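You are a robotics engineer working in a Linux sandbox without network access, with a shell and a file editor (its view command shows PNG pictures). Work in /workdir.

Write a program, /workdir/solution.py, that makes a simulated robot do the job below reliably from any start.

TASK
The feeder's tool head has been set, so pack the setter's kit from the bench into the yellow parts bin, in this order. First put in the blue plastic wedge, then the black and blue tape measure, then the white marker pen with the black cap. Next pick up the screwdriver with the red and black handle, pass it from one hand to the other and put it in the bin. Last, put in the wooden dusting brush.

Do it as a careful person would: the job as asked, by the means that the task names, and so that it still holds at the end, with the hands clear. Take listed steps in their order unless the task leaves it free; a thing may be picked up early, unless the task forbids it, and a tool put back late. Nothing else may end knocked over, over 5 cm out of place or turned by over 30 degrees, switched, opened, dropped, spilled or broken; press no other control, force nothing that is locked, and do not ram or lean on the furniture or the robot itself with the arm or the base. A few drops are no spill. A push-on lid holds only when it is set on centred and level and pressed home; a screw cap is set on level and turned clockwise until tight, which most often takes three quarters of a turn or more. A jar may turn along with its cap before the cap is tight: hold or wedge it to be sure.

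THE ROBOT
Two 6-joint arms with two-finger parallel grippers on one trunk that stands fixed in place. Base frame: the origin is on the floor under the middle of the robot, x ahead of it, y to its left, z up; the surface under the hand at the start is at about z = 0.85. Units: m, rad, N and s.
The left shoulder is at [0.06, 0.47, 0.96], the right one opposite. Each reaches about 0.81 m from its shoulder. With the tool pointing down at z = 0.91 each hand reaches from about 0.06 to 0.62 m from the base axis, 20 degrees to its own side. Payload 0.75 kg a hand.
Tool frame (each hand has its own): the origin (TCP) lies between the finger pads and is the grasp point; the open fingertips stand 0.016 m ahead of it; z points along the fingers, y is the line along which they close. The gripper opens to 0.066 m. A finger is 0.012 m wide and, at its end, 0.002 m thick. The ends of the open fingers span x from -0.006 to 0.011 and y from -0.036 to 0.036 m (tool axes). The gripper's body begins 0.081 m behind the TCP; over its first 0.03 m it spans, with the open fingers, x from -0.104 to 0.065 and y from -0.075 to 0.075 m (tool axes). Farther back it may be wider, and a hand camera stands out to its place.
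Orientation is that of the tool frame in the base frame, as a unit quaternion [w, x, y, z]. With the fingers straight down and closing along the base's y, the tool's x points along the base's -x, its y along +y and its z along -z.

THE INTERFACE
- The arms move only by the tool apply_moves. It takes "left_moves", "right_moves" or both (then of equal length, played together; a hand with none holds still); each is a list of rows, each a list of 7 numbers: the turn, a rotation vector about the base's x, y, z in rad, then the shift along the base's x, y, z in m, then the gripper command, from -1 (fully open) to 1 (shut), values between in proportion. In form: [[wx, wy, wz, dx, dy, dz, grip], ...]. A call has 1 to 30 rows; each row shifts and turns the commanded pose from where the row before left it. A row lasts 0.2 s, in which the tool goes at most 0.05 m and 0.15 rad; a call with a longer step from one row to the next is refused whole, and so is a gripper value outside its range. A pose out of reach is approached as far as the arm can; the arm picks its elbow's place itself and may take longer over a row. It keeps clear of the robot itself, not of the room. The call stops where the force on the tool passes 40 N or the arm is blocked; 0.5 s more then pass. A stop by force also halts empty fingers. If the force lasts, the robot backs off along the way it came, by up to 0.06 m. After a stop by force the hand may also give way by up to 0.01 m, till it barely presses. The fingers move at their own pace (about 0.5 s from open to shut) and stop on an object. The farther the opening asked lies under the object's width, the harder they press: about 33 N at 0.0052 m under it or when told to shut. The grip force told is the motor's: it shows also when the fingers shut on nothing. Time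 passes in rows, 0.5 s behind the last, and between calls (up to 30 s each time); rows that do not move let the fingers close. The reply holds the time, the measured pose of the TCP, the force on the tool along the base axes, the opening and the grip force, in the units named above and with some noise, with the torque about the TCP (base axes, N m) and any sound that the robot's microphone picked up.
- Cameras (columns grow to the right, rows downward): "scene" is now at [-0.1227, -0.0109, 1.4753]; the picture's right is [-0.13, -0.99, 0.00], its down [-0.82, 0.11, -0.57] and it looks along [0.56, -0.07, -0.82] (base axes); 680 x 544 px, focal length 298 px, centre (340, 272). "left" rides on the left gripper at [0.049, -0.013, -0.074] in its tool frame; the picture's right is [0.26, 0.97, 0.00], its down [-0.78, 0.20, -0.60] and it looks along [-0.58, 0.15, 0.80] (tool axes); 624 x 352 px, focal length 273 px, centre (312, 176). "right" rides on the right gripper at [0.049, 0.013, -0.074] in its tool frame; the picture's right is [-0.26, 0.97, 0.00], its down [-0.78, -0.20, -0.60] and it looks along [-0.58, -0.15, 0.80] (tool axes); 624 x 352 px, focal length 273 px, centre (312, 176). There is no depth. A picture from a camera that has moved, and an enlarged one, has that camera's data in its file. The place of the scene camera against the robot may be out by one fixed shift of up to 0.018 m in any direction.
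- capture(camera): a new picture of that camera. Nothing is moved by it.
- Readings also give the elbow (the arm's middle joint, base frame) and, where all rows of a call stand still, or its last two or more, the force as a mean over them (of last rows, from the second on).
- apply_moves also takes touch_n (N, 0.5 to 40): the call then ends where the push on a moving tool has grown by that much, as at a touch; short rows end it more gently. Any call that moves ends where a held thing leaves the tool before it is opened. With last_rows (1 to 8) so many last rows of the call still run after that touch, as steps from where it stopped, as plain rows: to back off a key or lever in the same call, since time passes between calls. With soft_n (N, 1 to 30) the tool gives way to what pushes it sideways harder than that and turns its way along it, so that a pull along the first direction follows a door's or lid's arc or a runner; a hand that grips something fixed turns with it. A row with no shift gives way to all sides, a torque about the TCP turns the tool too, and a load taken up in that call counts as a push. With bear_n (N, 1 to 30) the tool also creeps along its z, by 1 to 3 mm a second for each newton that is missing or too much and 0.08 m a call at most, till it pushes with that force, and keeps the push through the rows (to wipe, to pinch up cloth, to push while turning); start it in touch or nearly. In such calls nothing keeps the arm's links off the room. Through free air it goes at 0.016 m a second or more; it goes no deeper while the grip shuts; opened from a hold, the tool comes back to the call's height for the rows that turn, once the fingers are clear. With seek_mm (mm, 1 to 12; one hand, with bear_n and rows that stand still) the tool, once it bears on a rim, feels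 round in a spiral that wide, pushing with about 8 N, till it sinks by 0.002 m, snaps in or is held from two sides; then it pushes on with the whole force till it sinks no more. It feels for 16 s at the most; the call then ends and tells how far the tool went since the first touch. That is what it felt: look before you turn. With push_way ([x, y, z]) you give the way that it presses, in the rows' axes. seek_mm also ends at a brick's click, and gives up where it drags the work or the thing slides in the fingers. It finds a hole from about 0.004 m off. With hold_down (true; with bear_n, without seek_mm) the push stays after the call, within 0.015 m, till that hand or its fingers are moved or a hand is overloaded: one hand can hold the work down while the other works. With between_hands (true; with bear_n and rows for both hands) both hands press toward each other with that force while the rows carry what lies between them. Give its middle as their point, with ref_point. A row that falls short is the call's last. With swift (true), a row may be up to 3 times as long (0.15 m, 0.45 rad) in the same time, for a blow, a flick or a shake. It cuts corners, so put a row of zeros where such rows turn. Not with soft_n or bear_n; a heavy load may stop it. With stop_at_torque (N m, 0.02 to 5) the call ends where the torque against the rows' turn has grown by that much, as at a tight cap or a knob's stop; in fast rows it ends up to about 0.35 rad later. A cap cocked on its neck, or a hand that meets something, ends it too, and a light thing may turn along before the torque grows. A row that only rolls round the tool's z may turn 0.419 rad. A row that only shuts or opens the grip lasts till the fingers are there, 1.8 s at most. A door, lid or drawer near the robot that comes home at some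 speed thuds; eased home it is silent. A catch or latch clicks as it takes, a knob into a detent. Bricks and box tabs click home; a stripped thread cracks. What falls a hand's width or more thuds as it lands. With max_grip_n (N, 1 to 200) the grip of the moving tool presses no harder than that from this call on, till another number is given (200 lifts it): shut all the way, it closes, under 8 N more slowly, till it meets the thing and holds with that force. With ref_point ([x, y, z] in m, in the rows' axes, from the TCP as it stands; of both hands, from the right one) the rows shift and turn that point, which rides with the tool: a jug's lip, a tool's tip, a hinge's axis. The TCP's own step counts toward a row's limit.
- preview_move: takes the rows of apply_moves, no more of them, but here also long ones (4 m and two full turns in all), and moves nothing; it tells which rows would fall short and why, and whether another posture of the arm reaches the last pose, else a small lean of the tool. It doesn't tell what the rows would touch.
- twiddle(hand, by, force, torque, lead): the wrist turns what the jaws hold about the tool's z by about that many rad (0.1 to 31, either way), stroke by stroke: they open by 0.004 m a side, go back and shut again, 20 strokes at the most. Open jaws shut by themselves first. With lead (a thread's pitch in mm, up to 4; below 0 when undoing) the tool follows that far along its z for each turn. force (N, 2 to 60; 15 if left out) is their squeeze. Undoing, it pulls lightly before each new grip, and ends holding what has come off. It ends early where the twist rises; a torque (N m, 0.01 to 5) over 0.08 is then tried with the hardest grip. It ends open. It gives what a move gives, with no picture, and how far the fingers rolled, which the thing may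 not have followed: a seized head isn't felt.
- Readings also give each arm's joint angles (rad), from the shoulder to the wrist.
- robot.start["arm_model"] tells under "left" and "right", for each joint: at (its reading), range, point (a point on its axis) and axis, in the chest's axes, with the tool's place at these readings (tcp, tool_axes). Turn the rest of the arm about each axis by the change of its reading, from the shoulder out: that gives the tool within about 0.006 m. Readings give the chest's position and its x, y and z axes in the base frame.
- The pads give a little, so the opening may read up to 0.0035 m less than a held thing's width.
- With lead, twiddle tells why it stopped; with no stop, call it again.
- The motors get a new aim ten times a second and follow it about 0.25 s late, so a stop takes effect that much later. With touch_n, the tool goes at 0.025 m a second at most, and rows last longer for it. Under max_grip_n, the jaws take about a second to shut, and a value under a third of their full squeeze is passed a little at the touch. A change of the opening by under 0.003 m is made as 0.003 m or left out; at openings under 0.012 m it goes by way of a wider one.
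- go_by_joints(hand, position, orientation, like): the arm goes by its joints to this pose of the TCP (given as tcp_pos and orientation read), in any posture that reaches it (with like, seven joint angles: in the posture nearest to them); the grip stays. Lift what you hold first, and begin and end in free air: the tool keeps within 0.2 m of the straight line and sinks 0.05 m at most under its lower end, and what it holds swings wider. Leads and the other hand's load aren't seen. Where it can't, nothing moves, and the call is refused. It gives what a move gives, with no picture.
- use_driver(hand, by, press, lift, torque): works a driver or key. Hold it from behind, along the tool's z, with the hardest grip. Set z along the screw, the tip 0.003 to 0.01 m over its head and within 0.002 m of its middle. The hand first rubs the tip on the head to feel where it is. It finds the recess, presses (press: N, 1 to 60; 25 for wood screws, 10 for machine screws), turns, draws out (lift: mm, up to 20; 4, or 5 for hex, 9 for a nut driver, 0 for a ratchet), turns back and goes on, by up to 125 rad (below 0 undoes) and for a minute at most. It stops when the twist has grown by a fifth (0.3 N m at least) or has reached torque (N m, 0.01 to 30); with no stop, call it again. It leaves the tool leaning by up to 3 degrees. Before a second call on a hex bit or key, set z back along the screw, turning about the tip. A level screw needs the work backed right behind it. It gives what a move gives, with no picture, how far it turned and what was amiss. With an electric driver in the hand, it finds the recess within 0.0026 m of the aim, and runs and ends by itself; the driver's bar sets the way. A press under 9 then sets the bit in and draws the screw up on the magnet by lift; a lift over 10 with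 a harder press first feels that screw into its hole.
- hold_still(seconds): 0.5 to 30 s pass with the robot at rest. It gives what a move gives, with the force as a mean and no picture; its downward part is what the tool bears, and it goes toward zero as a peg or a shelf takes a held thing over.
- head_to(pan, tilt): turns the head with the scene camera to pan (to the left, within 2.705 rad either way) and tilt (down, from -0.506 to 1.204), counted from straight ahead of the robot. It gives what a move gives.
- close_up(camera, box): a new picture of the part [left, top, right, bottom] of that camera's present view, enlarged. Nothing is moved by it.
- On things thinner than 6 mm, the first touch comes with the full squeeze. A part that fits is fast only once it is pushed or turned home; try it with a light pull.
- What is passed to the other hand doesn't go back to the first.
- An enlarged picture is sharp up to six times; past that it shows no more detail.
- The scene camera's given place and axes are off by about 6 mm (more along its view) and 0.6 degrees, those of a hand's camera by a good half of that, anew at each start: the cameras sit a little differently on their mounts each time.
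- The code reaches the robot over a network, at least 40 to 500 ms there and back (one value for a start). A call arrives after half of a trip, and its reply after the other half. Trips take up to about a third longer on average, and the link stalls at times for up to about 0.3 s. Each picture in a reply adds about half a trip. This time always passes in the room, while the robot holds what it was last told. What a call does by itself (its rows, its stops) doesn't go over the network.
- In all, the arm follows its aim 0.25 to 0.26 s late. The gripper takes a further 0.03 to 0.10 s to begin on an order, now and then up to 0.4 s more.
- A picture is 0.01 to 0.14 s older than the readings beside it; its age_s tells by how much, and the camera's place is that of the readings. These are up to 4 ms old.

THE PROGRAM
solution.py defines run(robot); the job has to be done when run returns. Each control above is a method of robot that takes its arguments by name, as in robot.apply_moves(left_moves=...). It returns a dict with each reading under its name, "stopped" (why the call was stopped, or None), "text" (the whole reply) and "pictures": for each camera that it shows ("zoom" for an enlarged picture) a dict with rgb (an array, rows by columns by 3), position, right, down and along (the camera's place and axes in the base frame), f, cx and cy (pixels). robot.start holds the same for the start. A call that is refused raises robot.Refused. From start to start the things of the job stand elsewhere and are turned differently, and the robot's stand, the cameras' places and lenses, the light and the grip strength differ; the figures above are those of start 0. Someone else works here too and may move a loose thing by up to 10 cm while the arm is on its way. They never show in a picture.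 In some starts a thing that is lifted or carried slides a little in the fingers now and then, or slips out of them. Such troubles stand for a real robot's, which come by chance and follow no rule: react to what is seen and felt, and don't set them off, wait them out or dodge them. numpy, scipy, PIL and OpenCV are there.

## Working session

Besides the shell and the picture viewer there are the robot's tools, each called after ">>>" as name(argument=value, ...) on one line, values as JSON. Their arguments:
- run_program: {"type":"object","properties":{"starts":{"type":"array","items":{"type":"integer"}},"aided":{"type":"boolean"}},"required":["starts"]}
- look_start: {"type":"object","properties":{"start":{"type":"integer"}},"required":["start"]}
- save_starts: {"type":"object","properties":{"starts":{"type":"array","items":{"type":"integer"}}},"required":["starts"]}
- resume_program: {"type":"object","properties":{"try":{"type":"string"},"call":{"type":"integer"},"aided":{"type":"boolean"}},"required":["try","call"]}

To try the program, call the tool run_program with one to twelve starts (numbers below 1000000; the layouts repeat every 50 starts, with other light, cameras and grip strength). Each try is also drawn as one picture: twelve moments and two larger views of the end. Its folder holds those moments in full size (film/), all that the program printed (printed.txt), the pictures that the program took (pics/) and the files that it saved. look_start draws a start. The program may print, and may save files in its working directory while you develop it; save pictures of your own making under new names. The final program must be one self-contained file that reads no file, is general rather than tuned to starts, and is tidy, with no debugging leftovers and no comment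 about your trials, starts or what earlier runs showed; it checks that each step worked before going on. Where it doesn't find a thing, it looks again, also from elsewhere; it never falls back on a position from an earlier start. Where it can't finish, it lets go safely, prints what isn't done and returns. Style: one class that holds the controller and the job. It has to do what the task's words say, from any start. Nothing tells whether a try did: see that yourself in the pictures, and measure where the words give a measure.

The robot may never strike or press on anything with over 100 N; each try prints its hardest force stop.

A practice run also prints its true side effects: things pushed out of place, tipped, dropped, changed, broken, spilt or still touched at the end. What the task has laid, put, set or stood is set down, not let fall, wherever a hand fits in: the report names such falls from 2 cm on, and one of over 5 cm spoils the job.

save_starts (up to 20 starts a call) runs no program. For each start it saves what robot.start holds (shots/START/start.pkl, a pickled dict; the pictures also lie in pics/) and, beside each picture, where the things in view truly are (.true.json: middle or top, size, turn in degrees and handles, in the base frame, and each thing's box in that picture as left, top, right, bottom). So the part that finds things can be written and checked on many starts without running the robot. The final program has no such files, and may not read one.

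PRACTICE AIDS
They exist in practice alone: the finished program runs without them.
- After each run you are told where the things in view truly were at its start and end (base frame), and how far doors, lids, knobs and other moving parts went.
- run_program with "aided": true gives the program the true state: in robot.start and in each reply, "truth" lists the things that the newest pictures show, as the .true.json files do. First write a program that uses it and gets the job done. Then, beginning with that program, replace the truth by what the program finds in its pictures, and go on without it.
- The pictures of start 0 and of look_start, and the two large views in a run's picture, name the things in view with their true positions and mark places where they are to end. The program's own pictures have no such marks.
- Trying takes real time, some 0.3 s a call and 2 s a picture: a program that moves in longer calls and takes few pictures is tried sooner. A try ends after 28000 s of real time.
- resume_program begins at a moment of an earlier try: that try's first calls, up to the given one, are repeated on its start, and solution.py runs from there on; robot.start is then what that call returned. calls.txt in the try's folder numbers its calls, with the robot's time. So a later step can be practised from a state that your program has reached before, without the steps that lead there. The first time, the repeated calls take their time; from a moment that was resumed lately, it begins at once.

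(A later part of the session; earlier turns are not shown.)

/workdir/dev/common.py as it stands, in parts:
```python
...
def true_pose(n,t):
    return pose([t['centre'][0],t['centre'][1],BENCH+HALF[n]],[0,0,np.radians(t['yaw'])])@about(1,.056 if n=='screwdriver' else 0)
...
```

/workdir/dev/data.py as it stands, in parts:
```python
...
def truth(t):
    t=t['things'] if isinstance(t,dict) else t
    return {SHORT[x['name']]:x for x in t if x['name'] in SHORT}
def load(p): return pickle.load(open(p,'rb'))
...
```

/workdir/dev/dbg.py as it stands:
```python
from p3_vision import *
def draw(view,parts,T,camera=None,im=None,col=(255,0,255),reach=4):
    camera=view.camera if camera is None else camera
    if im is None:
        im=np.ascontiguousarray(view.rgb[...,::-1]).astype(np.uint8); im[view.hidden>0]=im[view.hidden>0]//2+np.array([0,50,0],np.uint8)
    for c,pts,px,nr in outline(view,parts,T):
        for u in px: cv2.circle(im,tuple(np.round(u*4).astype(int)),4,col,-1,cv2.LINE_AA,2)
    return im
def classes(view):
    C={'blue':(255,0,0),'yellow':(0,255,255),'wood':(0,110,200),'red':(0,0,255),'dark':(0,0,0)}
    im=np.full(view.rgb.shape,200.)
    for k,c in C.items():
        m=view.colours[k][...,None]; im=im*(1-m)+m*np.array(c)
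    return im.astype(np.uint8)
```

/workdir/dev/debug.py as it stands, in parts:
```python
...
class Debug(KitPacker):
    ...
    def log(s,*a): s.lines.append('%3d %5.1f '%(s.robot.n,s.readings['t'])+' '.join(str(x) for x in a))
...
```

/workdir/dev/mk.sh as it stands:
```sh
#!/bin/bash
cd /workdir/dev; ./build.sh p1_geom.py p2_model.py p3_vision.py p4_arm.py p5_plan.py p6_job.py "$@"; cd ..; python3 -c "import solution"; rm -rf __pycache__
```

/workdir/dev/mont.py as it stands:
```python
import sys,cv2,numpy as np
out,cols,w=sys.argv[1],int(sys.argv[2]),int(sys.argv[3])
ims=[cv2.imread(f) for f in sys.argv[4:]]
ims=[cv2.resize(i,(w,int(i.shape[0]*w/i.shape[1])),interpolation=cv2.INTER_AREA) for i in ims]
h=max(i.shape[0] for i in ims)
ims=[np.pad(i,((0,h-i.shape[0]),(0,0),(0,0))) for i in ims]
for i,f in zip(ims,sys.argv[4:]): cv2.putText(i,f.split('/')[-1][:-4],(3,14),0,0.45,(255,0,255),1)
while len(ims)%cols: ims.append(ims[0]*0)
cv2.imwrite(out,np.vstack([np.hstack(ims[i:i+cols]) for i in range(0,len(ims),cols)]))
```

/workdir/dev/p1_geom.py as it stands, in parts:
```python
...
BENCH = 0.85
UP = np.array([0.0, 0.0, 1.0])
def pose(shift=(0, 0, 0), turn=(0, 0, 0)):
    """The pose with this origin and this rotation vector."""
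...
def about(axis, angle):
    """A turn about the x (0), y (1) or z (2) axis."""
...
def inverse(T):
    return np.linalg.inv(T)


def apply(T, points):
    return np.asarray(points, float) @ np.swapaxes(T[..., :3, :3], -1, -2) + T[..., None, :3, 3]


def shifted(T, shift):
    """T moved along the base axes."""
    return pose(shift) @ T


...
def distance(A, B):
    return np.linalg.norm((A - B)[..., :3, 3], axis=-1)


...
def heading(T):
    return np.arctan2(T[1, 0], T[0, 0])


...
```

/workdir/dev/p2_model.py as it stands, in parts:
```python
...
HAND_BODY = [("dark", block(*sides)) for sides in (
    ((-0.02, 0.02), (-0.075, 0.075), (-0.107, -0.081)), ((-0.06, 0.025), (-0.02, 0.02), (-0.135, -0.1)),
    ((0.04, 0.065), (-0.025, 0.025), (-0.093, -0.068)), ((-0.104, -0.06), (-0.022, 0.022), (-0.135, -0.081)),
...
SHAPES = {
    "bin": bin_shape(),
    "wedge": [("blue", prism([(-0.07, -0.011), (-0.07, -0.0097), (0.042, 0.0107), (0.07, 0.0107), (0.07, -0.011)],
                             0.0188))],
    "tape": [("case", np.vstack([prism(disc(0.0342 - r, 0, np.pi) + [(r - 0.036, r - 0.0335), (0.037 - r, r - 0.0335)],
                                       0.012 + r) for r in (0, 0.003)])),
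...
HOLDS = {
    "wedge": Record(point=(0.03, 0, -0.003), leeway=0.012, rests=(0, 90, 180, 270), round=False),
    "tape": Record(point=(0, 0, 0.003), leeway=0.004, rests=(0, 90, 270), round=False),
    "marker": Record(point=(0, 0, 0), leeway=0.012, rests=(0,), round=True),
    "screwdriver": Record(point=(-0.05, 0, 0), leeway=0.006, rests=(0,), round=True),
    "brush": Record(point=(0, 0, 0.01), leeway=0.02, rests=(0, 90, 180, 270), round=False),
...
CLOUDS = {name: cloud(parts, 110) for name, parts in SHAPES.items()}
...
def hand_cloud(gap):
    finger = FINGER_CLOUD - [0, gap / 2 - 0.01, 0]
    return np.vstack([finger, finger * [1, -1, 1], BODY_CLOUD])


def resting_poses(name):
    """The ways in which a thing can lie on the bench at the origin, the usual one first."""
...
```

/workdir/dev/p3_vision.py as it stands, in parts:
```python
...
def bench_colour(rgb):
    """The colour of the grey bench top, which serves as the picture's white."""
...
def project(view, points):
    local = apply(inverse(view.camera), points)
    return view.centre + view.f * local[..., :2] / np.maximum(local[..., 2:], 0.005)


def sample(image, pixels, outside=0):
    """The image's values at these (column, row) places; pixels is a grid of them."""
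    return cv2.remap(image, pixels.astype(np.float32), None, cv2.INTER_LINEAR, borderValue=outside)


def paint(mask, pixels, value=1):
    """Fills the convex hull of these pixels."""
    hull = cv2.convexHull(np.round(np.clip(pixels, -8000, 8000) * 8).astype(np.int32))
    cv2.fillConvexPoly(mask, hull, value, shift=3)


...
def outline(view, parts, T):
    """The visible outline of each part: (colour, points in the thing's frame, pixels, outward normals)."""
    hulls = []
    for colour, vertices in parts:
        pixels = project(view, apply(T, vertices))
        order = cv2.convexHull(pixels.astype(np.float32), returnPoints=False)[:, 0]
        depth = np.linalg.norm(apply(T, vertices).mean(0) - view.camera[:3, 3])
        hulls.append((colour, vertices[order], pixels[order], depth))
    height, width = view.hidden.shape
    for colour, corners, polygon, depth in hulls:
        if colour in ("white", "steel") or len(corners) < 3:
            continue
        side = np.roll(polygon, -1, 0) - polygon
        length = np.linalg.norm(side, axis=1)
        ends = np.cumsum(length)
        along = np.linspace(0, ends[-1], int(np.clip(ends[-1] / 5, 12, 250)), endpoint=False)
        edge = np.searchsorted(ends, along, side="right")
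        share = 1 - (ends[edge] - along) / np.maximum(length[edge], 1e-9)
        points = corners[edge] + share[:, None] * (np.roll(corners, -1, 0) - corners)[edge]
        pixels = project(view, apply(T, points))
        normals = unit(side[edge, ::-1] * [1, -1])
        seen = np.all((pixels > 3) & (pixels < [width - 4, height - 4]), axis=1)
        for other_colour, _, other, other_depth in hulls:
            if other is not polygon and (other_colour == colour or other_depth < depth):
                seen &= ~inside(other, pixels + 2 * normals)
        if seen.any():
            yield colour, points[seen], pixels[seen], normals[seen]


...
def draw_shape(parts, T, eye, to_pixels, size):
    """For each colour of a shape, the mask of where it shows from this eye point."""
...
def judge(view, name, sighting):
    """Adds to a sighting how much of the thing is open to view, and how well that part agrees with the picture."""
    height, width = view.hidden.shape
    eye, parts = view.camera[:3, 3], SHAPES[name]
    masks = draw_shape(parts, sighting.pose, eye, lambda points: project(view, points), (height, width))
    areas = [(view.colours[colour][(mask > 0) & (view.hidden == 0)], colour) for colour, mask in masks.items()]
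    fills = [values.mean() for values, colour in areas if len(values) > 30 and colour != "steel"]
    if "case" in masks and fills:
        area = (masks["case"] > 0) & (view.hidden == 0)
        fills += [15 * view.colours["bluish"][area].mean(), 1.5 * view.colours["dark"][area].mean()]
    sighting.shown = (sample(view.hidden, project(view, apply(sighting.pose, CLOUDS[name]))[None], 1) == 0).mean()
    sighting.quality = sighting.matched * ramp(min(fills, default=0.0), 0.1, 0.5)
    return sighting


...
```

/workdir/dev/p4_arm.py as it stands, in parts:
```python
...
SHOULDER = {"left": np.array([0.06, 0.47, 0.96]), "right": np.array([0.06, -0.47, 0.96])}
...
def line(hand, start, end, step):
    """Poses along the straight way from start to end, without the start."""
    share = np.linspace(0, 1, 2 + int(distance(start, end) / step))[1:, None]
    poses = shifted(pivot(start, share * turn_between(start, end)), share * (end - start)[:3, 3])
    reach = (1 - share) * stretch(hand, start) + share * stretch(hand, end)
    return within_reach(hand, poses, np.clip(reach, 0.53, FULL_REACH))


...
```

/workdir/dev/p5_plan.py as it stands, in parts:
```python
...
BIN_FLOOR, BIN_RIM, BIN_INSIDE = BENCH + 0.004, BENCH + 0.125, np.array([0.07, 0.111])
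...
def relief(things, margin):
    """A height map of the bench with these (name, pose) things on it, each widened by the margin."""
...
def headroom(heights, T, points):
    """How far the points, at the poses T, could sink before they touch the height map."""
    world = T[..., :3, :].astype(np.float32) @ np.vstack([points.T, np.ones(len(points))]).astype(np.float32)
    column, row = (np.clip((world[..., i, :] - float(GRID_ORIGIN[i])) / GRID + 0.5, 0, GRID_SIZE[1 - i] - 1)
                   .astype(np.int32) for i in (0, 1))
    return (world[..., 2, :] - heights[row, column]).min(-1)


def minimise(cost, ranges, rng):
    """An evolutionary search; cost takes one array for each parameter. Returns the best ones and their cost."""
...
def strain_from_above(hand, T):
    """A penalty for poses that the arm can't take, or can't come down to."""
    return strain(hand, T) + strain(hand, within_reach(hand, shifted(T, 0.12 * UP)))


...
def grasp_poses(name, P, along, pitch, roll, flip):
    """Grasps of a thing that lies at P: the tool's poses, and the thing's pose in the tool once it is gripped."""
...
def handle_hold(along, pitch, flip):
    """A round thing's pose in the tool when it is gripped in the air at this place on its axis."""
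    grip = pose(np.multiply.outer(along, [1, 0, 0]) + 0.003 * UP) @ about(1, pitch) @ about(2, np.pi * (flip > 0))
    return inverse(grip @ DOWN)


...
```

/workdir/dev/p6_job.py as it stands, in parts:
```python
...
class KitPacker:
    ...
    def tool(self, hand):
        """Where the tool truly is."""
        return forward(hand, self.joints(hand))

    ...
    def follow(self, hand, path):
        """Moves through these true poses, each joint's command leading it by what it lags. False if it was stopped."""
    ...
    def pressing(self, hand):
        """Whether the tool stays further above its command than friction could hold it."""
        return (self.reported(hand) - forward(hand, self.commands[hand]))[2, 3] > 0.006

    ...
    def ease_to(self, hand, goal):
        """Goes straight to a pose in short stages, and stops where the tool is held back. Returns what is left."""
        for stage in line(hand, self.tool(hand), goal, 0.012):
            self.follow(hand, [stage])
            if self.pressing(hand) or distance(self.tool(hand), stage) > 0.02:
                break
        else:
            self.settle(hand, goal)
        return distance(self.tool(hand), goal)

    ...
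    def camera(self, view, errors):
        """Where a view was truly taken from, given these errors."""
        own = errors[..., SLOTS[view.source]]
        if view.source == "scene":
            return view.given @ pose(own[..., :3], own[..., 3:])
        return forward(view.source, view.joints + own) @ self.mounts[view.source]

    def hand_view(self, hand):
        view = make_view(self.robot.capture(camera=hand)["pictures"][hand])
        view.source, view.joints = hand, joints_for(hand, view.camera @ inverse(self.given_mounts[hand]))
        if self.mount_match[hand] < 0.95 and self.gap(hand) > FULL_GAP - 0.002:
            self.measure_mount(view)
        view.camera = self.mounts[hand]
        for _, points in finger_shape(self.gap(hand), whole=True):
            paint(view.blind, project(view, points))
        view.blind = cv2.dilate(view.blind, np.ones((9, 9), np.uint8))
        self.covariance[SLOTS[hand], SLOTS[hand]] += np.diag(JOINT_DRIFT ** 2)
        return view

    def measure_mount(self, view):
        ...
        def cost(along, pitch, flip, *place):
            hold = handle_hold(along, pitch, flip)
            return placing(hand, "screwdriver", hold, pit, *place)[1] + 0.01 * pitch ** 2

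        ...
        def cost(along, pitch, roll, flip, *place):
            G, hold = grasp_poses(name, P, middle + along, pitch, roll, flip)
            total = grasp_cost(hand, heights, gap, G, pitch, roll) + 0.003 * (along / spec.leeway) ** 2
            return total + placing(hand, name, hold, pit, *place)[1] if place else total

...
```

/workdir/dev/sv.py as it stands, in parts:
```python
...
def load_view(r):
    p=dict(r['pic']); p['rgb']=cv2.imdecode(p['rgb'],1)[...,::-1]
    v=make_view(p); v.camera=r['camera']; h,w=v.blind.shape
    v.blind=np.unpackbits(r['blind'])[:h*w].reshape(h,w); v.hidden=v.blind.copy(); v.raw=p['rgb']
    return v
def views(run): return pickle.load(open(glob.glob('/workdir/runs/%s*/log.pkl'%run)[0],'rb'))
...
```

>>> run_program(starts=[1], aided=true)

```text
start 1: the program ran to its end; ended at 203 s after 147 calls; force stops 8, the hardest at 55 N; side effects: none; picture: runs/014_start1/film.png
truly, at the start (base frame, m): pile wedge middle [0.502, 0.203, 0.861], turned 148.0 degrees; parts bin middle [0.372, -0.045, 0.912], turned -114.0 degrees; tape measure middle [0.462, -0.229, 0.883], turned 69.0 degrees; marker pen middle [0.382, 0.424, 0.859], turned -127.0 degrees; cross screwdriver middle [0.383, -0.373, 0.865], turned 23.0 degrees; dusting brush middle [0.51, 0.315, 0.873], turned 161.0 degrees; pile ticket middle [0.53, -0.4, 0.85], its own corners [[0.495, -0.335, 0.85], [0.489, -0.461, 0.85], [0.565, -0.465, 0.85], [0.571, -0.339, 0.851]], 100% lying open; ticket pad middle [0.55, -0.57, 0.855], turned -86.0 degrees; pile ticket middle [0.53, -0.25, 0.85], its own corners [[0.49, -0.188, 0.85], [0.494, -0.315, 0.85], [0.57, -0.312, 0.851], [0.566, -0.185, 0.85]], 100% lying open
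truly, at the end (base frame, m): pile wedge middle [0.502, 0.203, 0.861], turned 148.0 degrees; parts bin middle [0.376, -0.05, 0.912], turned -114.0 degrees; tape measure middle [0.462, -0.229, 0.883], turned 69.0 degrees; marker pen middle [0.382, 0.424, 0.859], turned -127.0 degrees; cross screwdriver middle [0.383, -0.373, 0.865], turned 23.0 degrees; dusting brush middle [0.51, 0.315, 0.873], turned 161.0 degrees; sponge middle [0.63, 0.35, 0.866]; pile ticket middle [0.53, -0.4, 0.85], its own corners [[0.495, -0.335, 0.85], [0.489, -0.461, 0.85], [0.565, -0.465, 0.85], [0.571, -0.339, 0.851]], 100% lying open; ticket pad middle [0.55, -0.57, 0.855], turned -86.0 degrees
packed 0 recover 0 cpu 13
```

```bash
cd /workdir; grep -v -e view -e discover -e 'fuse' -e grip -e ease runs/014_start1/log.txt | cut -c1-150 | tail -n +1 | sed 's/      stage//; s/^ *[0-9]* *[0-9.]* //; s/\] \[[^F]*F \[[^,]*,[^,]*,/] Fz/' | paste - - | column -t -s$'\t'
```

```text
bash: column: command not found
```

```bash
cd /workdir; cat > dev/lg.sh <<'E'
#!/bin/bash
# compact log: lg.sh run [extra grep -v pattern]
grep -v -e ' view ' -e 'discover' -e "${2:-zzzz}" /workdir/runs/$1*/log.txt -h | cut -c1-160 | sed -E 's/^ *([0-9]+) +[0-9.]+ /\1 /; s/ +stage z ([0-9]+) (\[[^]]*\]) \[[^]]*\] F \[[^,]*,[^,]*, ([^]]*)\]/ z\1 \2 F\3/; s/ +/ /g; s/\[ /[/g'
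E
chmod +x dev/lg.sh; dev/lg.sh 014 'fuse\|grip\|ease' | awk '/^[0-9]+ z/{printf "%s | ", $0; next}{print "\n" $0}' | grep -v '^$' | cut -c1-700
```

```text
17 arrived [2 -1 0]
18 z1016 [1 0 0] F8.0 lag -15 d 568 | 19 z1004 [1 0 0] F6.2 lag -18 d 564 | 20 z993 [1 0 2] F3.8 lag -5 d 561 | 21 z982 [0 -1 -1] F6.2 lag -2 d 557 | 22 z970 [0 -1 -3] F6.2 lag -3 d 554 | 23 z959 [0 -1 -2] F6.4 lag -2 d 551 | 24 z948 [0 0 0] F5.7 lag 0 d 549 | 25 z936 [0 -1 0] F6.2 lag 0 d 546 | 26 z925 [0 -1 -1] F6.4 lag -1 d 544 | 27 z914 [0 -1 0] F6.5 lag -1 d 542 | 28 z903 [-1 -2 1] F6.1 lag 0 d 540 | 29 z891 [0 -1 11] F11.0 lag 7 d 538 | 
29 PROBE rim gap 16 x 0 z 902 xy [1 -9] lean [-0.8 0.2] model room 10
32 arrived [0 4 -4]
33 z1010 [0 0 -2] F7.4 lag -24 d 568 | 34 z998 [-1 0 -1] F6.2 lag -23 d 562 | 35 z986 [-1 1 -1] F4.9 lag -23 d 557 | 36 z974 [-1 1 0] F4.0 lag -22 d 552 | 37 z963 [0 1 3] F5.7 lag -11 d 547 | 38 z951 [-1 0 -1] F4.7 lag -7 d 543 | 39 z939 [-1 1 0] F6.0 lag 0 d 538 | 40 z927 [-1 0 2] F4.8 lag -6 d 534 | 41 z915 [-2 0 -1] F5.9 lag -1 d 530 | 42 z904 [-1 0 -1] F5.8 lag -1 d 527 | 43 z892 [0 1 10] F21.6 lag 10 d 523 | 
43 PROBE rim gap 37 x 18 z 902 xy [17 -11] lean [-0.7 0.1] model room 11
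46 arrived [0 -3 4]
47 z1019 [-1 0 -3] F7.9 lag -14 d 567 | 48 z1007 [0 0 -1] F7.4 lag -12 d 564 | 49 z996 [0 0 0] F6.1 lag 0 d 560 | 50 z984 [0 0 1] F6.1 lag 0 d 557 | 51 z973 [0 0 0] F6.8 lag 0 d 554 | 52 z961 [1 0 -2] F0.4 lag -2 d 551 | 53 z949 [0 -1 -4] F5.8 lag -4 d 548 | 54 z938 [0 0 -2] F5.0 lag -3 d 546 | 55 z926 [0 0 -3] F3.5 lag -3 d 543 | 56 z915 [-1 -2 -2] F6.1 lag -2 d 541 | 57 z903 [1 0 1] F0.4 lag -6 d 540 | 58 z892 [1 0 11] F23.9 lag 11 d 538 | 
58 PROBE rim gap 16 x 0 z 903 xy [-1 -9] lean [-1.5 0.3] model room 8
61 arrived [1 2 1]
62 z1015 [0 1 2] F6.8 lag 2 d 390 | 63 z1003 [-1 1 2] F6.4 lag 3 d 382 | 64 z992 [0 1 3] F6.8 lag 3 d 375 | 65 z980 [0 1 2] F6.4 lag 3 d 368 | 66 z968 [-1 0 2] F6.1 lag 3 d 361 | 67 z956 [-2 -1 3] F6.8 lag 3 d 354 | 68 z945 [-1 -2 2] F7.2 lag 2 d 348 | 69 z933 [-1 -2 2] F7.3 lag 2 d 341 | 70 z921 [-1 -2 2] F6.8 lag 3 d 336 | 71 z910 [-1 -2 2] F7.2 lag 2 d 330 | 72 z898 [-1 -1 2] F6.3 lag 2 d 325 | 73 z886 [0 -1 1] F6.5 lag 2 d 320 | 74 z874 [0 -1 2] F7.6 lag 2 d 316 | 75 z863 [0 -1 3] F7.4 lag 3 d 312 | 
76 stop: stopped in row 1 (right hand): the force on the tool passed its limit at 47 N (the reading
77 z851 [0 0 14] F7.4 lag 0 d 308 | 
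78 stop: stopped in row 1 (right hand): the force on the tool passed its limit at 46 N (the reading
79 z848 [0 -1 17] F7.4 lag 0 d 307 | 
80 stop: stopped in row 1 (right hand): the force on the tool passed its limit at 49 N (the reading
81 z845 [0 -1 20] F7.6 lag 0 d 306 | 
82 stop: stopped in row 1 (right hand): the force on the tool passed its limit at 55 N (the reading
83 z842 [0 -1 23] F8.5 lag 0 d 306 | 
83 PROBE bench z 865 xy [261 40] lean [-0.8 0.4] model room -1
94 arrived [0 1 -1]
95 z1016 [-1 1 0] F5.1 lag -2 d 571 | 96 z1005 [0 0 -2] F-8.5 lag -9 d 571 | 97 z994 [0 0 0] F-7.7 lag -8 d 571 | 98 z982 [0 1 -1] F-1.5 lag -5 d 572 | 99 z971 [0 1 2] F-3.9 lag -7 d 572 | 100 z960 [-1 2 1] F-7.5 lag -7 d 573 | 101 z948 [0 0 2] F-6.9 lag -7 d 574 | 102 z937 [0 0 5] F7.2 lag -2 d 575 | 103 z925 [0 1 -1] F-5.8 lag -9 d 577 | 104 z914 [0 1 -1] F-3.7 lag -9 d 578 | 105 z903 [0 1 6] F2.1 lag -2 d 580 | 106 z891 [1 -1 17] F7.9 lag 9 d 582 | 
106 PROBE rim gap 16 x 0 z 908 xy [0 -9] lean [4.5 6.4] model room 20
109 arrived [2 0 -2]
110 z1018 [-1 1 -1] F2.1 lag -2 d 571 | 111 z1006 [0 0 -3] F-5.9 lag -8 d 571 | 112 z995 [1 1 0] F-8.4 lag -9 d 571 | 113 z983 [-1 2 1] F2.8 lag -3 d 572 | 114 z972 [-1 2 0] F-7.6 lag -8 d 572 | 115 z960 [0 1 1] F-2.8 lag -7 d 573 | 116 z949 [-1 0 2] F0.7 lag -6 d 574 | 117 z937 [0 0 0] F-5.9 lag -8 d 575 | 118 z926 [1 -1 1] F-5.9 lag -7 d 577 | 119 z914 [0 2 -1] F6.0 lag -2 d 578 | 120 z903 [1 0 6] F-0.9 lag -2 d 580 | 121 z891 [2 -1 17] F6.7 lag 9 d 582 | 
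121 PROBE rim gap 30 x 0 z 908 xy [0 -8] lean [4.5 6.5] model room 20
124 arrived [0 1 2]
125 z1016 [1 0 3] F7.4 lag 3 d 399 | 126 z1005 [0 1 2] F6.7 lag 2 d 392 | 127 z993 [-1 1 2] F6.5 lag 2 d 384 | 128 z981 [0 1 1] F9.3 lag 1 d 377 | 129 z969 [-1 1 1] F6.5 lag 1 d 371 | 130 z957 [-1 1 0] F6.4 lag 1 d 364 | 131 z946 [0 1 1] F6.9 lag 1 d 358 | 132 z934 [-1 1 1] F7.0 lag 1 d 352 | 133 z922 [-1 1 1] F7.4 lag 1 d 346 | 134 z910 [-1 0 1] F7.4 lag 1 d 341 | 135 z898 [-1 0 2] F7.3 lag 2 d 336 | 136 z886 [-1 0 2] F6.6 lag 2 d 331 | 137 z875 [-1 1 2] F7.5 lag 2 d 327 | 138 z863 [-1 0 3] F9.2 lag 3 d 323 | 
139 stop: stopped in row 1 (left hand): the force on the tool passed its limit at 47 N (the readings
140 z851 [-1 1 15] F7.9 lag 0 d 319 | 
141 stop: stopped in row 1 (left hand): the force on the tool passed its limit at 47 N (the readings
142 z848 [-1 1 18] F8.1 lag 0 d 319 | 
143 stop: stopped in row 1 (left hand): the force on the tool passed its limit at 48 N (the readings
144 z845 [-2 1 21] F8.2 lag 0 d 319 | 
145 stop: stopped in row 1 (left hand): the force on the tool passed its limit at 49 N (the readings
146 z842 [-2 1 24] F7.2 lag 0 d 318 | 
146 PROBE bench z 866 xy [-268 -195] lean [0. 0.6] model room 0
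147 errors [-0.7 0.3 -0.2 1.4 0.6 -0.8 0.1 0.4 -0.2 0. 1.6 -1.4] [5 9 -13] mount {'left': np.float64(0.9807692307692307), 'right': np.float64(
```

```bash
cd /workdir/dev; cat > t_white.py <<'E'
from sv import *
V=views(sys.argv[1])
for src in('left','right','scene'):
    out=[]
    for i,r in enumerate(V):
        if r['tag']!=src: continue
        v=load_view(r); w=bench_colour(v.rgb)
        pts=np.stack(np.meshgrid(np.arange(.27,.62,.01),np.arange(-.62,.62,.01),[BENCH]),-1).reshape(-1,3)
        loc=apply(inverse(v.camera),pts); px=project(v,pts)[None]
        ok=(sample(v.blind,px,1)[0]==0)&(loc[:,2]>.02)
        c=sample(v.rgb,px)[0][ok]; c=c[np.ptp(c,axis=1)<.25*c.max(1)] if len(c) else c
        out.append('%d:%d/%d(%d)'%(i,w.mean(),np.median(c.mean(1)) if len(c) else 0,len(c)))
    print(src,' '.join(out))
E
python3 t_white.py 011; python3 - <<'E'
import pickle
s=pickle.load(open('/workdir/shots/1/start.pkl','rb')); print(s.keys()); 
import json,glob
f=glob.glob('/workdir/shots/1/**/*scene*.true.json',recursive=True)[0]; t=json.load(open(f)); t=t['things'] if isinstance(t,dict) else t
for x in t:
    if x['name'] in('cross screwdriver','parts bin','pile wedge','marker pen'): print(x)
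E
cat t_plan.py | head -20; cat data.py common.py
```

```text
left 3:167/185(782) 4:175/181(783) 5:166/190(1226) 6:151/143(537) 7:167/156(304) 8:174/175(300) 9:207/206(811) 11:184/183(232) 12:201/199(785) 14:151/179(930) 25:171/171(592) 26:176/172(445) 27:160/156(473) 28:202/201(383) 30:221/221(278) 31:194/193(631) 33:172/173(557) 34:184/185(442) 36:160/174(906) 41:168/140(382) 42:188/99(519) 43:179/173(575) 46:184/200(559) 49:177/195(544) 52:178/194(542) 55:180/189(589)
right 15:160/160(1040) 16:162/173(1522) 17:202/204(1106) 18:165/149(959) 19:175/176(1048) 20:180/176(975) 21:188/154(672) 22:168/61(237) 24:174/162(1085) 37:213/201(1022) 38:216/208(821) 39:198/195(747) 40:140/148(871)
scene 0:156/170(3281) 1:135/136(1739) 2:147/147(1703) 10:139/137(1022) 13:139/137(1000) 23:142/141(1074) 29:142/148(933) 32:142/142(978) 35:142/143(976) 44:135/154(394) 45:158/173(3403) 47:138/139(420) 48:158/173(3389) 50:138/149(457) 51:159/173(3388) 53:138/145(429) 54:158/172(3405) 56:138/151(452) 57:158/173(3396)
dict_keys(['stopped', 'text', 't', 'left_tcp_pos', 'left_orientation', 'left_force', 'left_torque', 'left_finger_gap', 'left_finger_force', 'left_joint angles', 'left_elbow', 'right_tcp_pos', 'right_orientation', 'right_force', 'right_torque', 'right_finger_gap', 'right_finger_force', 'right_joint angles', 'right_elbow', 'chest position', 'chest axes', 'head pan, tilt', 'pictures', 'arm_model'])
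{'name': 'pile wedge', 'centre': [0.502, 0.203, 0.861], 'size': [0.14, 0.038, 0.022], 'yaw': 148.0, 'tilt': 0, 'foot_top_z': [0.85, 0.872], 'box': [238, 175, 285, 212]}
{'name': 'parts bin', 'centre': [0.372, -0.045, 0.912], 'size': [0.15, 0.235, 0.125], 'yaw': -114.0, 'tilt': 0, 'foot_top_z': [0.85, 0.975], 'handles': [[0.267, 0.001, 0.915]], 'box': [304, 153, 410, 277]}
{'name': 'marker pen', 'centre': [0.382, 0.424, 0.859], 'size': [0.135, 0.02, 0.018], 'yaw': -127.0, 'tilt': 0, 'foot_top_z': [0.85, 0.868], 'box': [146, 209, 187, 240]}
{'name': 'cross screwdriver', 'centre': [0.383, -0.373, 0.865], 'size': [0.204, 0.034, 0.031], 'yaw': 23.0, 'tilt': 0, 'foot_top_z': [0.85, 0.881], 'handles': [[0.331, -0.395, 0.865]], 'box': [467, 200, 525, 261]}
from common import *
from p5_plan import *
import p5_plan,time,sys
p5_plan.paint=paint
rng=np.random.default_rng(0)
ARM=dict(wedge='left',tape='right',marker='left',screwdriver='left',brush='left')
def layout(s):
    import json,glob
    T={}
    for f in glob.glob(f'/workdir/shots/{s}/**/*.true.json',recursive=True): T.update(truth(json.load(open(f))))
    return {n:true_pose(n,t) for n,t in T.items()}
if __name__=='__main__':
  for s in map(int,sys.argv[1:]):
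    W=layout(s); B=W['bin']; out=[]; inbin=[]
    t0=time.time()
    for n in ARM:
        if n not in W: continue
        h=ARM[n]; P=W.pop(n); rest=resting_poses(n)[0]
        w=width_across(n,np.eye(4))
        others=list(W.items())
import pickle,glob,numpy as np,cv2
SHORT={'pile wedge':'wedge','parts bin':'bin','tape measure':'tape','marker pen':'marker','cross screwdriver':'screwdriver','dusting brush':'brush'}
def truth(t):
    t=t['things'] if isinstance(t,dict) else t
    return {SHORT[x['name']]:x for x in t if x['name'] in SHORT}
def load(p): return pickle.load(open(p,'rb'))
def bgr(pic): return np.ascontiguousarray(pic['rgb'][...,::-1])
def grid(ims,cols):
    ims=list(ims)
    while len(ims)%cols: ims.append(ims[0]*0)
    return np.vstack([np.hstack(ims[i:i+cols]) for i in range(0,len(ims),cols)])
from data import *
from dbg import *
from p2_model import *
def tool(o,h):
    q=o[h+'_orientation']; T=np.eye(4); T[:3,:3]=Rotation.from_quat([*q[1:],q[0]]).as_matrix(); T[:3,3]=o[h+'_tcp_pos']; return T
HALF={'wedge':.011,'marker':.009,'screwdriver':.0146,'brush':.023,'tape':.0335,'bin':.0625}
def true_pose(n,t):
    return pose([t['centre'][0],t['centre'][1],BENCH+HALF[n]],[0,0,np.radians(t['yaw'])])@about(1,.056 if n=='screwdriver' else 0)
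def mount(pic,o,h):
    v=make_view(pic); v.hidden[280:]=1; v.hidden[:,:70]=1; v.hidden[:,-70:]=1; T=tool(o,h)
    x,m,_=fit_outlines(lambda x:[(v,finger_shape(o[h+'_finger_gap']),T,v.camera@pose(x[:3],x[3:]))],[.002,.002,.004]+[.003]*3,(24,14,8,5,4))
    return inverse(T)@v.camera@pose(x[:3],x[3:]),m
def hand_view(pic,o,h,M):
    v=make_view(pic); v.tool=tool(o,h); v.camera=v.tool@M
    for c,p in finger_shape(o[h+'_finger_gap'],True): paint(v.hidden,project(v,apply(v.tool,p)))
    v.hidden=cv2.dilate(v.hidden,np.ones((9,9),np.uint8)); return v
```

```bash
cd /workdir/dev; python3 - <<'E'
s=open('p2_model.py').read()
s=s.replace("((-0.02, 0.02), (-0.075, 0.075), (-0.107, -0.081))","((-0.02, 0.02), (-0.075, 0.075), (-0.107, -0.073))")
open('p2_model.py','w').write(s)

s=open('p3_vision.py').read()
s=s.replace('''def sample(image''','''def before_lens(view, T, points):
    """The corners of a convex part at the pose T, cut off where it reaches behind the camera."""
    depth = apply(inverse(view.camera) @ T, points)[:, 2] - 0.01
    front, back = depth > 0, depth <= 0
    share = (depth[front, None] / (depth[front, None] - depth[back]))[..., None]
    return np.vstack([points[front], (points[front, None] * (1 - share) + points[back] * share).reshape(-1, 3)])


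def sample(image''')
s=s.replace('''    for colour, vertices in parts:
        pixels = project(view, apply(T, vertices))
        order = cv2.convexHull(pixels.astype(np.float32), returnPoints=False)[:, 0]
        depth = np.linalg.norm(apply(T, vertices).mean(0) - view.camera[:3, 3])
        hulls.append((colour, vertices[order], pixels[order], depth))
    height, width = view.hidden.shape
    for colour, corners, polygon, depth in hulls:
        if colour in ("white", "steel") or len(corners) < 3:
            continue
        side = np.roll(polygon, -1, 0) - polygon
        length = np.linalg.norm(side, axis=1)
        ends = np.cumsum(length)
        along = np.linspace(0, ends[-1], int(np.clip(ends[-1] / 5, 12, 250)), endpoint=False)
        edge = np.searchsorted(ends, along, side="right")
        share = 1 - (ends[edge] - along) / np.maximum(length[edge], 1e-9)
        points = corners[edge] + share[:, None] * (np.roll(corners, -1, 0) - corners)[edge]
        pixels = project(view, apply(T, points))
''','''    for colour, vertices in parts:
        vertices = before_lens(view, T, vertices)
        if len(vertices) > 3:
            pixels = project(view, apply(T, vertices))
            order = cv2.convexHull(pixels.astype(np.float32), returnPoints=False)[:, 0]
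            depth = np.linalg.norm(apply(T, vertices).mean(0) - view.camera[:3, 3])
            hulls.append((colour, vertices[order], pixels[order], depth))
    height, width = view.hidden.shape
    for colour, vertices, polygon, depth in hulls:
        if colour in ("white", "steel") or len(vertices) < 3:
            continue
        side = np.roll(polygon, -1, 0) - polygon
        length = np.linalg.norm(side, axis=1)
        ends = np.cumsum(length)
        along = np.linspace(0, ends[-1], int(np.clip(ends[-1] / 5, 12, 1500)), endpoint=False)
        edge = np.searchsorted(ends, along, side="right")
        share = 1 - (ends[edge] - along) / np.maximum(length[edge], 1e-9)
        far = apply(inverse(view.camera) @ T, vertices)[:, 2]
        share = share * far[edge] / (share * far[edge] + (1 - share) * np.roll(far, -1)[edge])
        points = vertices[edge] + share[:, None] * (np.roll(vertices, -1, 0) - vertices)[edge]
        pixels = project(view, apply(T, points))
''')
s=s.replace('''    eye, parts = view.camera[:3, 3], SHAPES[name]
    masks = draw_shape(parts, sighting.pose, eye, lambda points: project(view, points), (height, width))
''','''    parts = [(colour, before_lens(view, sighting.pose, points)) for colour, points in SHAPES[name]]
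    masks = draw_shape([part for part in parts if len(part[1])], sighting.pose, view.camera[:3, 3],
                       lambda points: project(view, points), (height, width))
''')
open('p3_vision.py','w').write(s)

s=open('p6_job.py').read()
s=s.replace('''                paint(view.blind, project(view, points))
        return view

    def aim''','''                paint(view.blind, project(view, points))
        view.blind &= cv2.dilate((view.colours["dark"] > 0.1).astype(np.uint8), np.ones((7, 7), np.uint8))
        return view

    def aim''')
s=s.replace('''        for stage in line(hand, self.tool(hand), goal, 0.012):
            self.follow(hand, [stage])
            if self.pressing(hand) or distance(self.tool(hand), stage) > 0.02:
                break
''','''        stages = line(hand, self.tool(hand), goal, 0.005)
        for stage in np.vstack([stages[-4::-3][::-1], stages[-3:]]):
            if not self.follow(hand, [stage]) or self.pressing(hand) or distance(self.tool(hand), stage) > 0.02:
                break
''')
open('p6_job.py','w').write(s)
E
cat > t_plan.py <<'E'
from common import *
from p5_plan import *
import p5_plan,time,sys,json,glob
def layout(s):
    T={}
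    for f in glob.glob(f'/workdir/shots/{s}/**/*.true.json',recursive=True): T.update(truth(json.load(open(f))))
    return {n:true_pose(n,t) for n,t in T.items()}
if __name__=='__main__':
    for s in range(20):
        W=layout(s); B=W['bin']; o=[]
        for h in('left','right'):
            v=B[:2,3]-SHOULDER[h][:2]; o.append('%s r%d in-bin dir %4d'%(h[0],np.linalg.norm(v)*1e3,(np.degrees(np.arctan2(v[1],v[0])-heading(B))+180)%360-180))
        print(s,B[:2,3],*o,{n[:3]:tuple(np.round(P[:2,3],2).tolist()) for n,P in W.items() if n in('screwdriver','wedge')})
E
python3 t_plan.py
```

```text
0 [ 0.402 -0.069] l r638 in-bin dir  -82 r r527 in-bin dir   24 {'wed': (0.4, 0.22), 'scr': (0.37, -0.38)}
1 [ 0.372 -0.045] l r602 in-bin dir   55 r r527 in-bin dir  167 {'wed': (0.5, 0.2), 'scr': (0.38, -0.37)}
2 [0.48 0.05] l r593 in-bin dir   45 r r668 in-bin dir  141 {'wed': (0.58, 0.2), 'scr': (0.47, -0.18)}
3 [ 0.562 -0.006] l r691 in-bin dir   63 r r683 in-bin dir  149 {'wed': (0.46, 0.19), 'scr': (0.5, -0.44)}
4 [ 0.422 -0.002] l r594 in-bin dir -140 r r591 in-bin dir  -35 {'wed': (0.41, 0.16), 'scr': (0.37, -0.4)}
5 [0.525 0.027] l r642 in-bin dir -111 r r680 in-bin dir  -21 {'wed': (0.56, 0.4), 'scr': (0.46, -0.14)}
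6 [0.462 0.009] l r611 in-bin dir  128 r r625 in-bin dir -133 {'wed': (0.38, 0.34), 'scr': (0.41, -0.38)}
7 [0.472 0.067] l r576 in-bin dir   49 r r676 in-bin dir  146 {'wed': (0.43, 0.38), 'scr': (0.48, -0.42)}
8 [ 0.412 -0.069] l r643 in-bin dir  -65 r r533 in-bin dir   39 {'wed': (0.46, 0.24), 'scr': (0.5, -0.36)}
9 [ 0.512 -0.066] l r701 in-bin dir -151 r r606 in-bin dir  -60 {'wed': (0.51, 0.21), 'scr': (0.51, -0.31)}
10 [ 0.311 -0.026] l r555 in-bin dir   89 r r510 in-bin dir -146 {'wed': (0.53, 0.12), 'scr': (0.45, -0.36)}
11 [ 0.428 -0.086] l r666 in-bin dir  -49 r r531 in-bin dir   53 {'wed': (0.53, 0.28), 'scr': (0.58, -0.32)}
12 [0.416 0.077] l r530 in-bin dir -135 r r652 in-bin dir  -31 {'wed': (0.42, 0.22), 'scr': (0.43, -0.24)}
13 [ 0.502 -0.08 ] l r705 in-bin dir  -28 r r589 in-bin dir   64 {'wed': (0.37, 0.33), 'scr': (0.4, -0.34)}
14 [ 0.465 -0.076] l r679 in-bin dir  -26 r r565 in-bin dir   71 {'wed': (0.4, 0.38), 'scr': (0.42, -0.44)}
15 [0.461 0.035] l r591 in-bin dir  -61 r r644 in-bin dir   37 {'wed': (0.46, 0.32), 'scr': (0.42, -0.26)}
16 [0.374 0.059] l r517 in-bin dir  128 r r615 in-bin dir -119 {'wed': (0.51, 0.22), 'scr': (0.38, -0.41)}
17 [ 0.533 -0.008] l r672 in-bin dir  -57 r r661 in-bin dir   32 {'wed': (0.45, 0.32), 'scr': (0.44, -0.44)}
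18 [ 0.51  -0.132] l r751 in-bin dir   88 r r562 in-bin dir  178 {'wed': (0.45, 0.34), 'scr': (0.45, -0.43)}
19 [0.488 0.084] l r576 in-bin dir -142 r r700 in-bin dir  -47 {'wed': (0.45, 0.29), 'scr': (0.49, -0.21)}
```

```bash
cd /workdir/dev; cat > t_opt.py <<'E'
from t_plan import *
def es(cost,ranges,rng): return minimise(cost,ranges,rng)
def de(N,G,init=12000,F=(.3,.9),CR=.8,greedy=.0,noise=.004):
    def f(cost,ranges,rng):
        low,high=np.transpose(ranges)
        X=rng.uniform(low,high,(init,len(low))); c=cost(*X.T); k=np.argsort(c)[:N]; X,c=X[k],c[k]
        for g in range(G):
            # mates from near neighbours
            Z=(X-low)/(high-low); 
            nb=cKDTree(Z).query(Z,k=min(greedy or N,N))[1]
            a,b=(X[nb[np.arange(N),rng.integers(0,nb.shape[1],N)]] for _ in range(2))
            lead=X[nb[np.arange(N),c[nb].argmin(1)]]
            step=rng.uniform(*F,(N,1))*(lead-X+a-b)+noise*(high-low)*rng.normal(size=X.shape)
            Y=np.clip(X+step*(rng.random(X.shape)<CR),low,high); d=cost(*Y.T); w=d<c; X[w],c[w]=Y[w],d[w]
        return X[c.argmin()],c.min()
    return f
def problem(B,h,n,contents):
    rest=resting_poses(n)[0]; w={'wedge':.038,'marker':.017,'screwdriver':.03,'brush':.036}[n]
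    pit=Record(pose=B,heights=np.maximum(relief([('bin',B)],.006),relief(contents,.002)),gap=w+.008)
    span={'wedge':(.015,.058),'marker':(-.05,.05),'screwdriver':(-.066,-.012),'brush':(-.045,.045)}[n]
    def full(along,pitch,flip,x,y,yaw,slope,roll):
        if n=='screwdriver': hold=handle_hold(along,pitch,flip)
        else: hold=grasp_poses(n,rest,along-HOLDS[n].point[0],pitch,0*pitch,flip)[1]
        inner=pose(np.stack([x,y,0*x],-1))@about(2,yaw)@about(1,slope)@about(0,roll)
        P=B@inner; T=P@inverse(hold); under=headroom(pit.heights,P,CLOUDS[n])
        sink=np.minimum(under,headroom(pit.heights,T,hand_cloud(pit.gap))-.002); T=shifted(T,-np.multiply.outer(sink,UP))
        outside=np.abs(apply(inner,CLOUDS[n][:24])[...,:2]).max(-2)-BIN_INSIDE+.003
        fall=P[...,2,3]-sink-rest[2,3]-.004
        return fall+.004*pitch**2+5*np.maximum(outside,0).sum(-1)+strain_from_above(h,T),fall,under-sink
    return full,[span,(-.9,.9),(-1,1),(-.05,.05),(-.095,.095),(-3.3,3.3),(-.9,.9),(-1,1)]
if __name__=='__main__':
    opts={'es':es,'de300x80n20':de(300,80,greedy=20),'de300x80n60':de(300,80,greedy=60),'de150x160n15':de(150,160,greedy=15),'de400x120n25':de(400,120,greedy=25)}
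    R={k:[] for k in opts}; Tm=dict.fromkeys(opts,0)
    for s in (1,9,13,18,4):
        B=layout(s)['bin']
        for n in('wedge','screwdriver','marker'):
            full,ranges=problem(B,'left',n,[])
            for k,o in opts.items():
                t=time.time(); R[k].append(o(lambda *p:full(*p)[0],ranges,np.random.default_rng(1))[1]*1e3); Tm[k]+=time.time()-t
    for k in opts: print('%-14s'%k,np.round(R[k]).astype(int),'%.1fs'%(Tm[k]/15))
E
python3 t_opt.py
```

```text
es             [18 15 13 42 53 42 44 55 46 36 28 27 22 16  9] 0.5s
de300x80n20    [17 14  1 40 47 38 43 53 43 35 29 27 17 14  1] 0.6s
de300x80n60    [17 14  1 40 47 38 42 53 40 35 24 27 17 13 12] 0.9s
de150x160n15   [17 14  1 40 48 40 44 53 42 35 28 27 18 14  1] 0.7s
de400x120n25   [17 12  1 40 47 38 43 53 42 26 26 27 14 14  1] 1.2s
```

```bash
cd /workdir/dev; python3 - <<'E'
import json,glob,collections,numpy as np
D=collections.defaultdict(list)
for s in range(20):
    T={}
    for f in glob.glob(f'/workdir/shots/{s}/**/*.true.json',recursive=True):
        t=json.load(open(f)); t=t['things'] if isinstance(t,dict) else t
        for x in t: T[x['name'],round(x['centre'][1],2)]=x
    for (n,_),x in T.items(): D[n].append((x['centre'][0],x['centre'][1],x['foot_top_z'][1] if 'foot_top_z' in x else 0,max(x.get('size',[0])[:2])))
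for n,v in D.items():
    v=np.array(v); print('%-20s n%2d x %.2f..%.2f y %.2f..%.2f top %.3f size %.2f'%(n,len(v),v[:,0].min(),v[:,0].max(),v[:,1].min(),v[:,1].max(),v[:,2].max(),v[:,3].max()))
E
python3 mont.py ../tmp/a.png 4 400 $(for s in 2 3 5 9 11 13 17 18; do ls ../shots/$s/pics/*scene.png | head -1; done)
```

```text
pile wedge           n20 x 0.37..0.58 y 0.12..0.40 top 0.872 size 0.14
parts bin            n20 x 0.31..0.56 y -0.13..0.08 top 0.975 size 0.23
tape measure         n20 x 0.24..0.48 y -0.43..-0.08 top 0.917 size 0.07
marker pen           n20 x 0.26..0.47 y 0.12..0.46 top 0.868 size 0.14
cross screwdriver    n20 x 0.37..0.58 y -0.44..-0.14 top 0.881 size 0.20
dusting brush        n20 x 0.51..0.68 y 0.18..0.41 top 0.896 size 0.13
pile ticket          n10 x 0.53..0.58 y -0.50..-0.25 top 0.000 size 0.00
ticket pad           n 4 x 0.55..0.60 y -0.57..-0.57 top 0.861 size 0.13
wiping cloth         n 1 x 0.62..0.62 y 0.50..0.50 top 0.000 size 0.00
```

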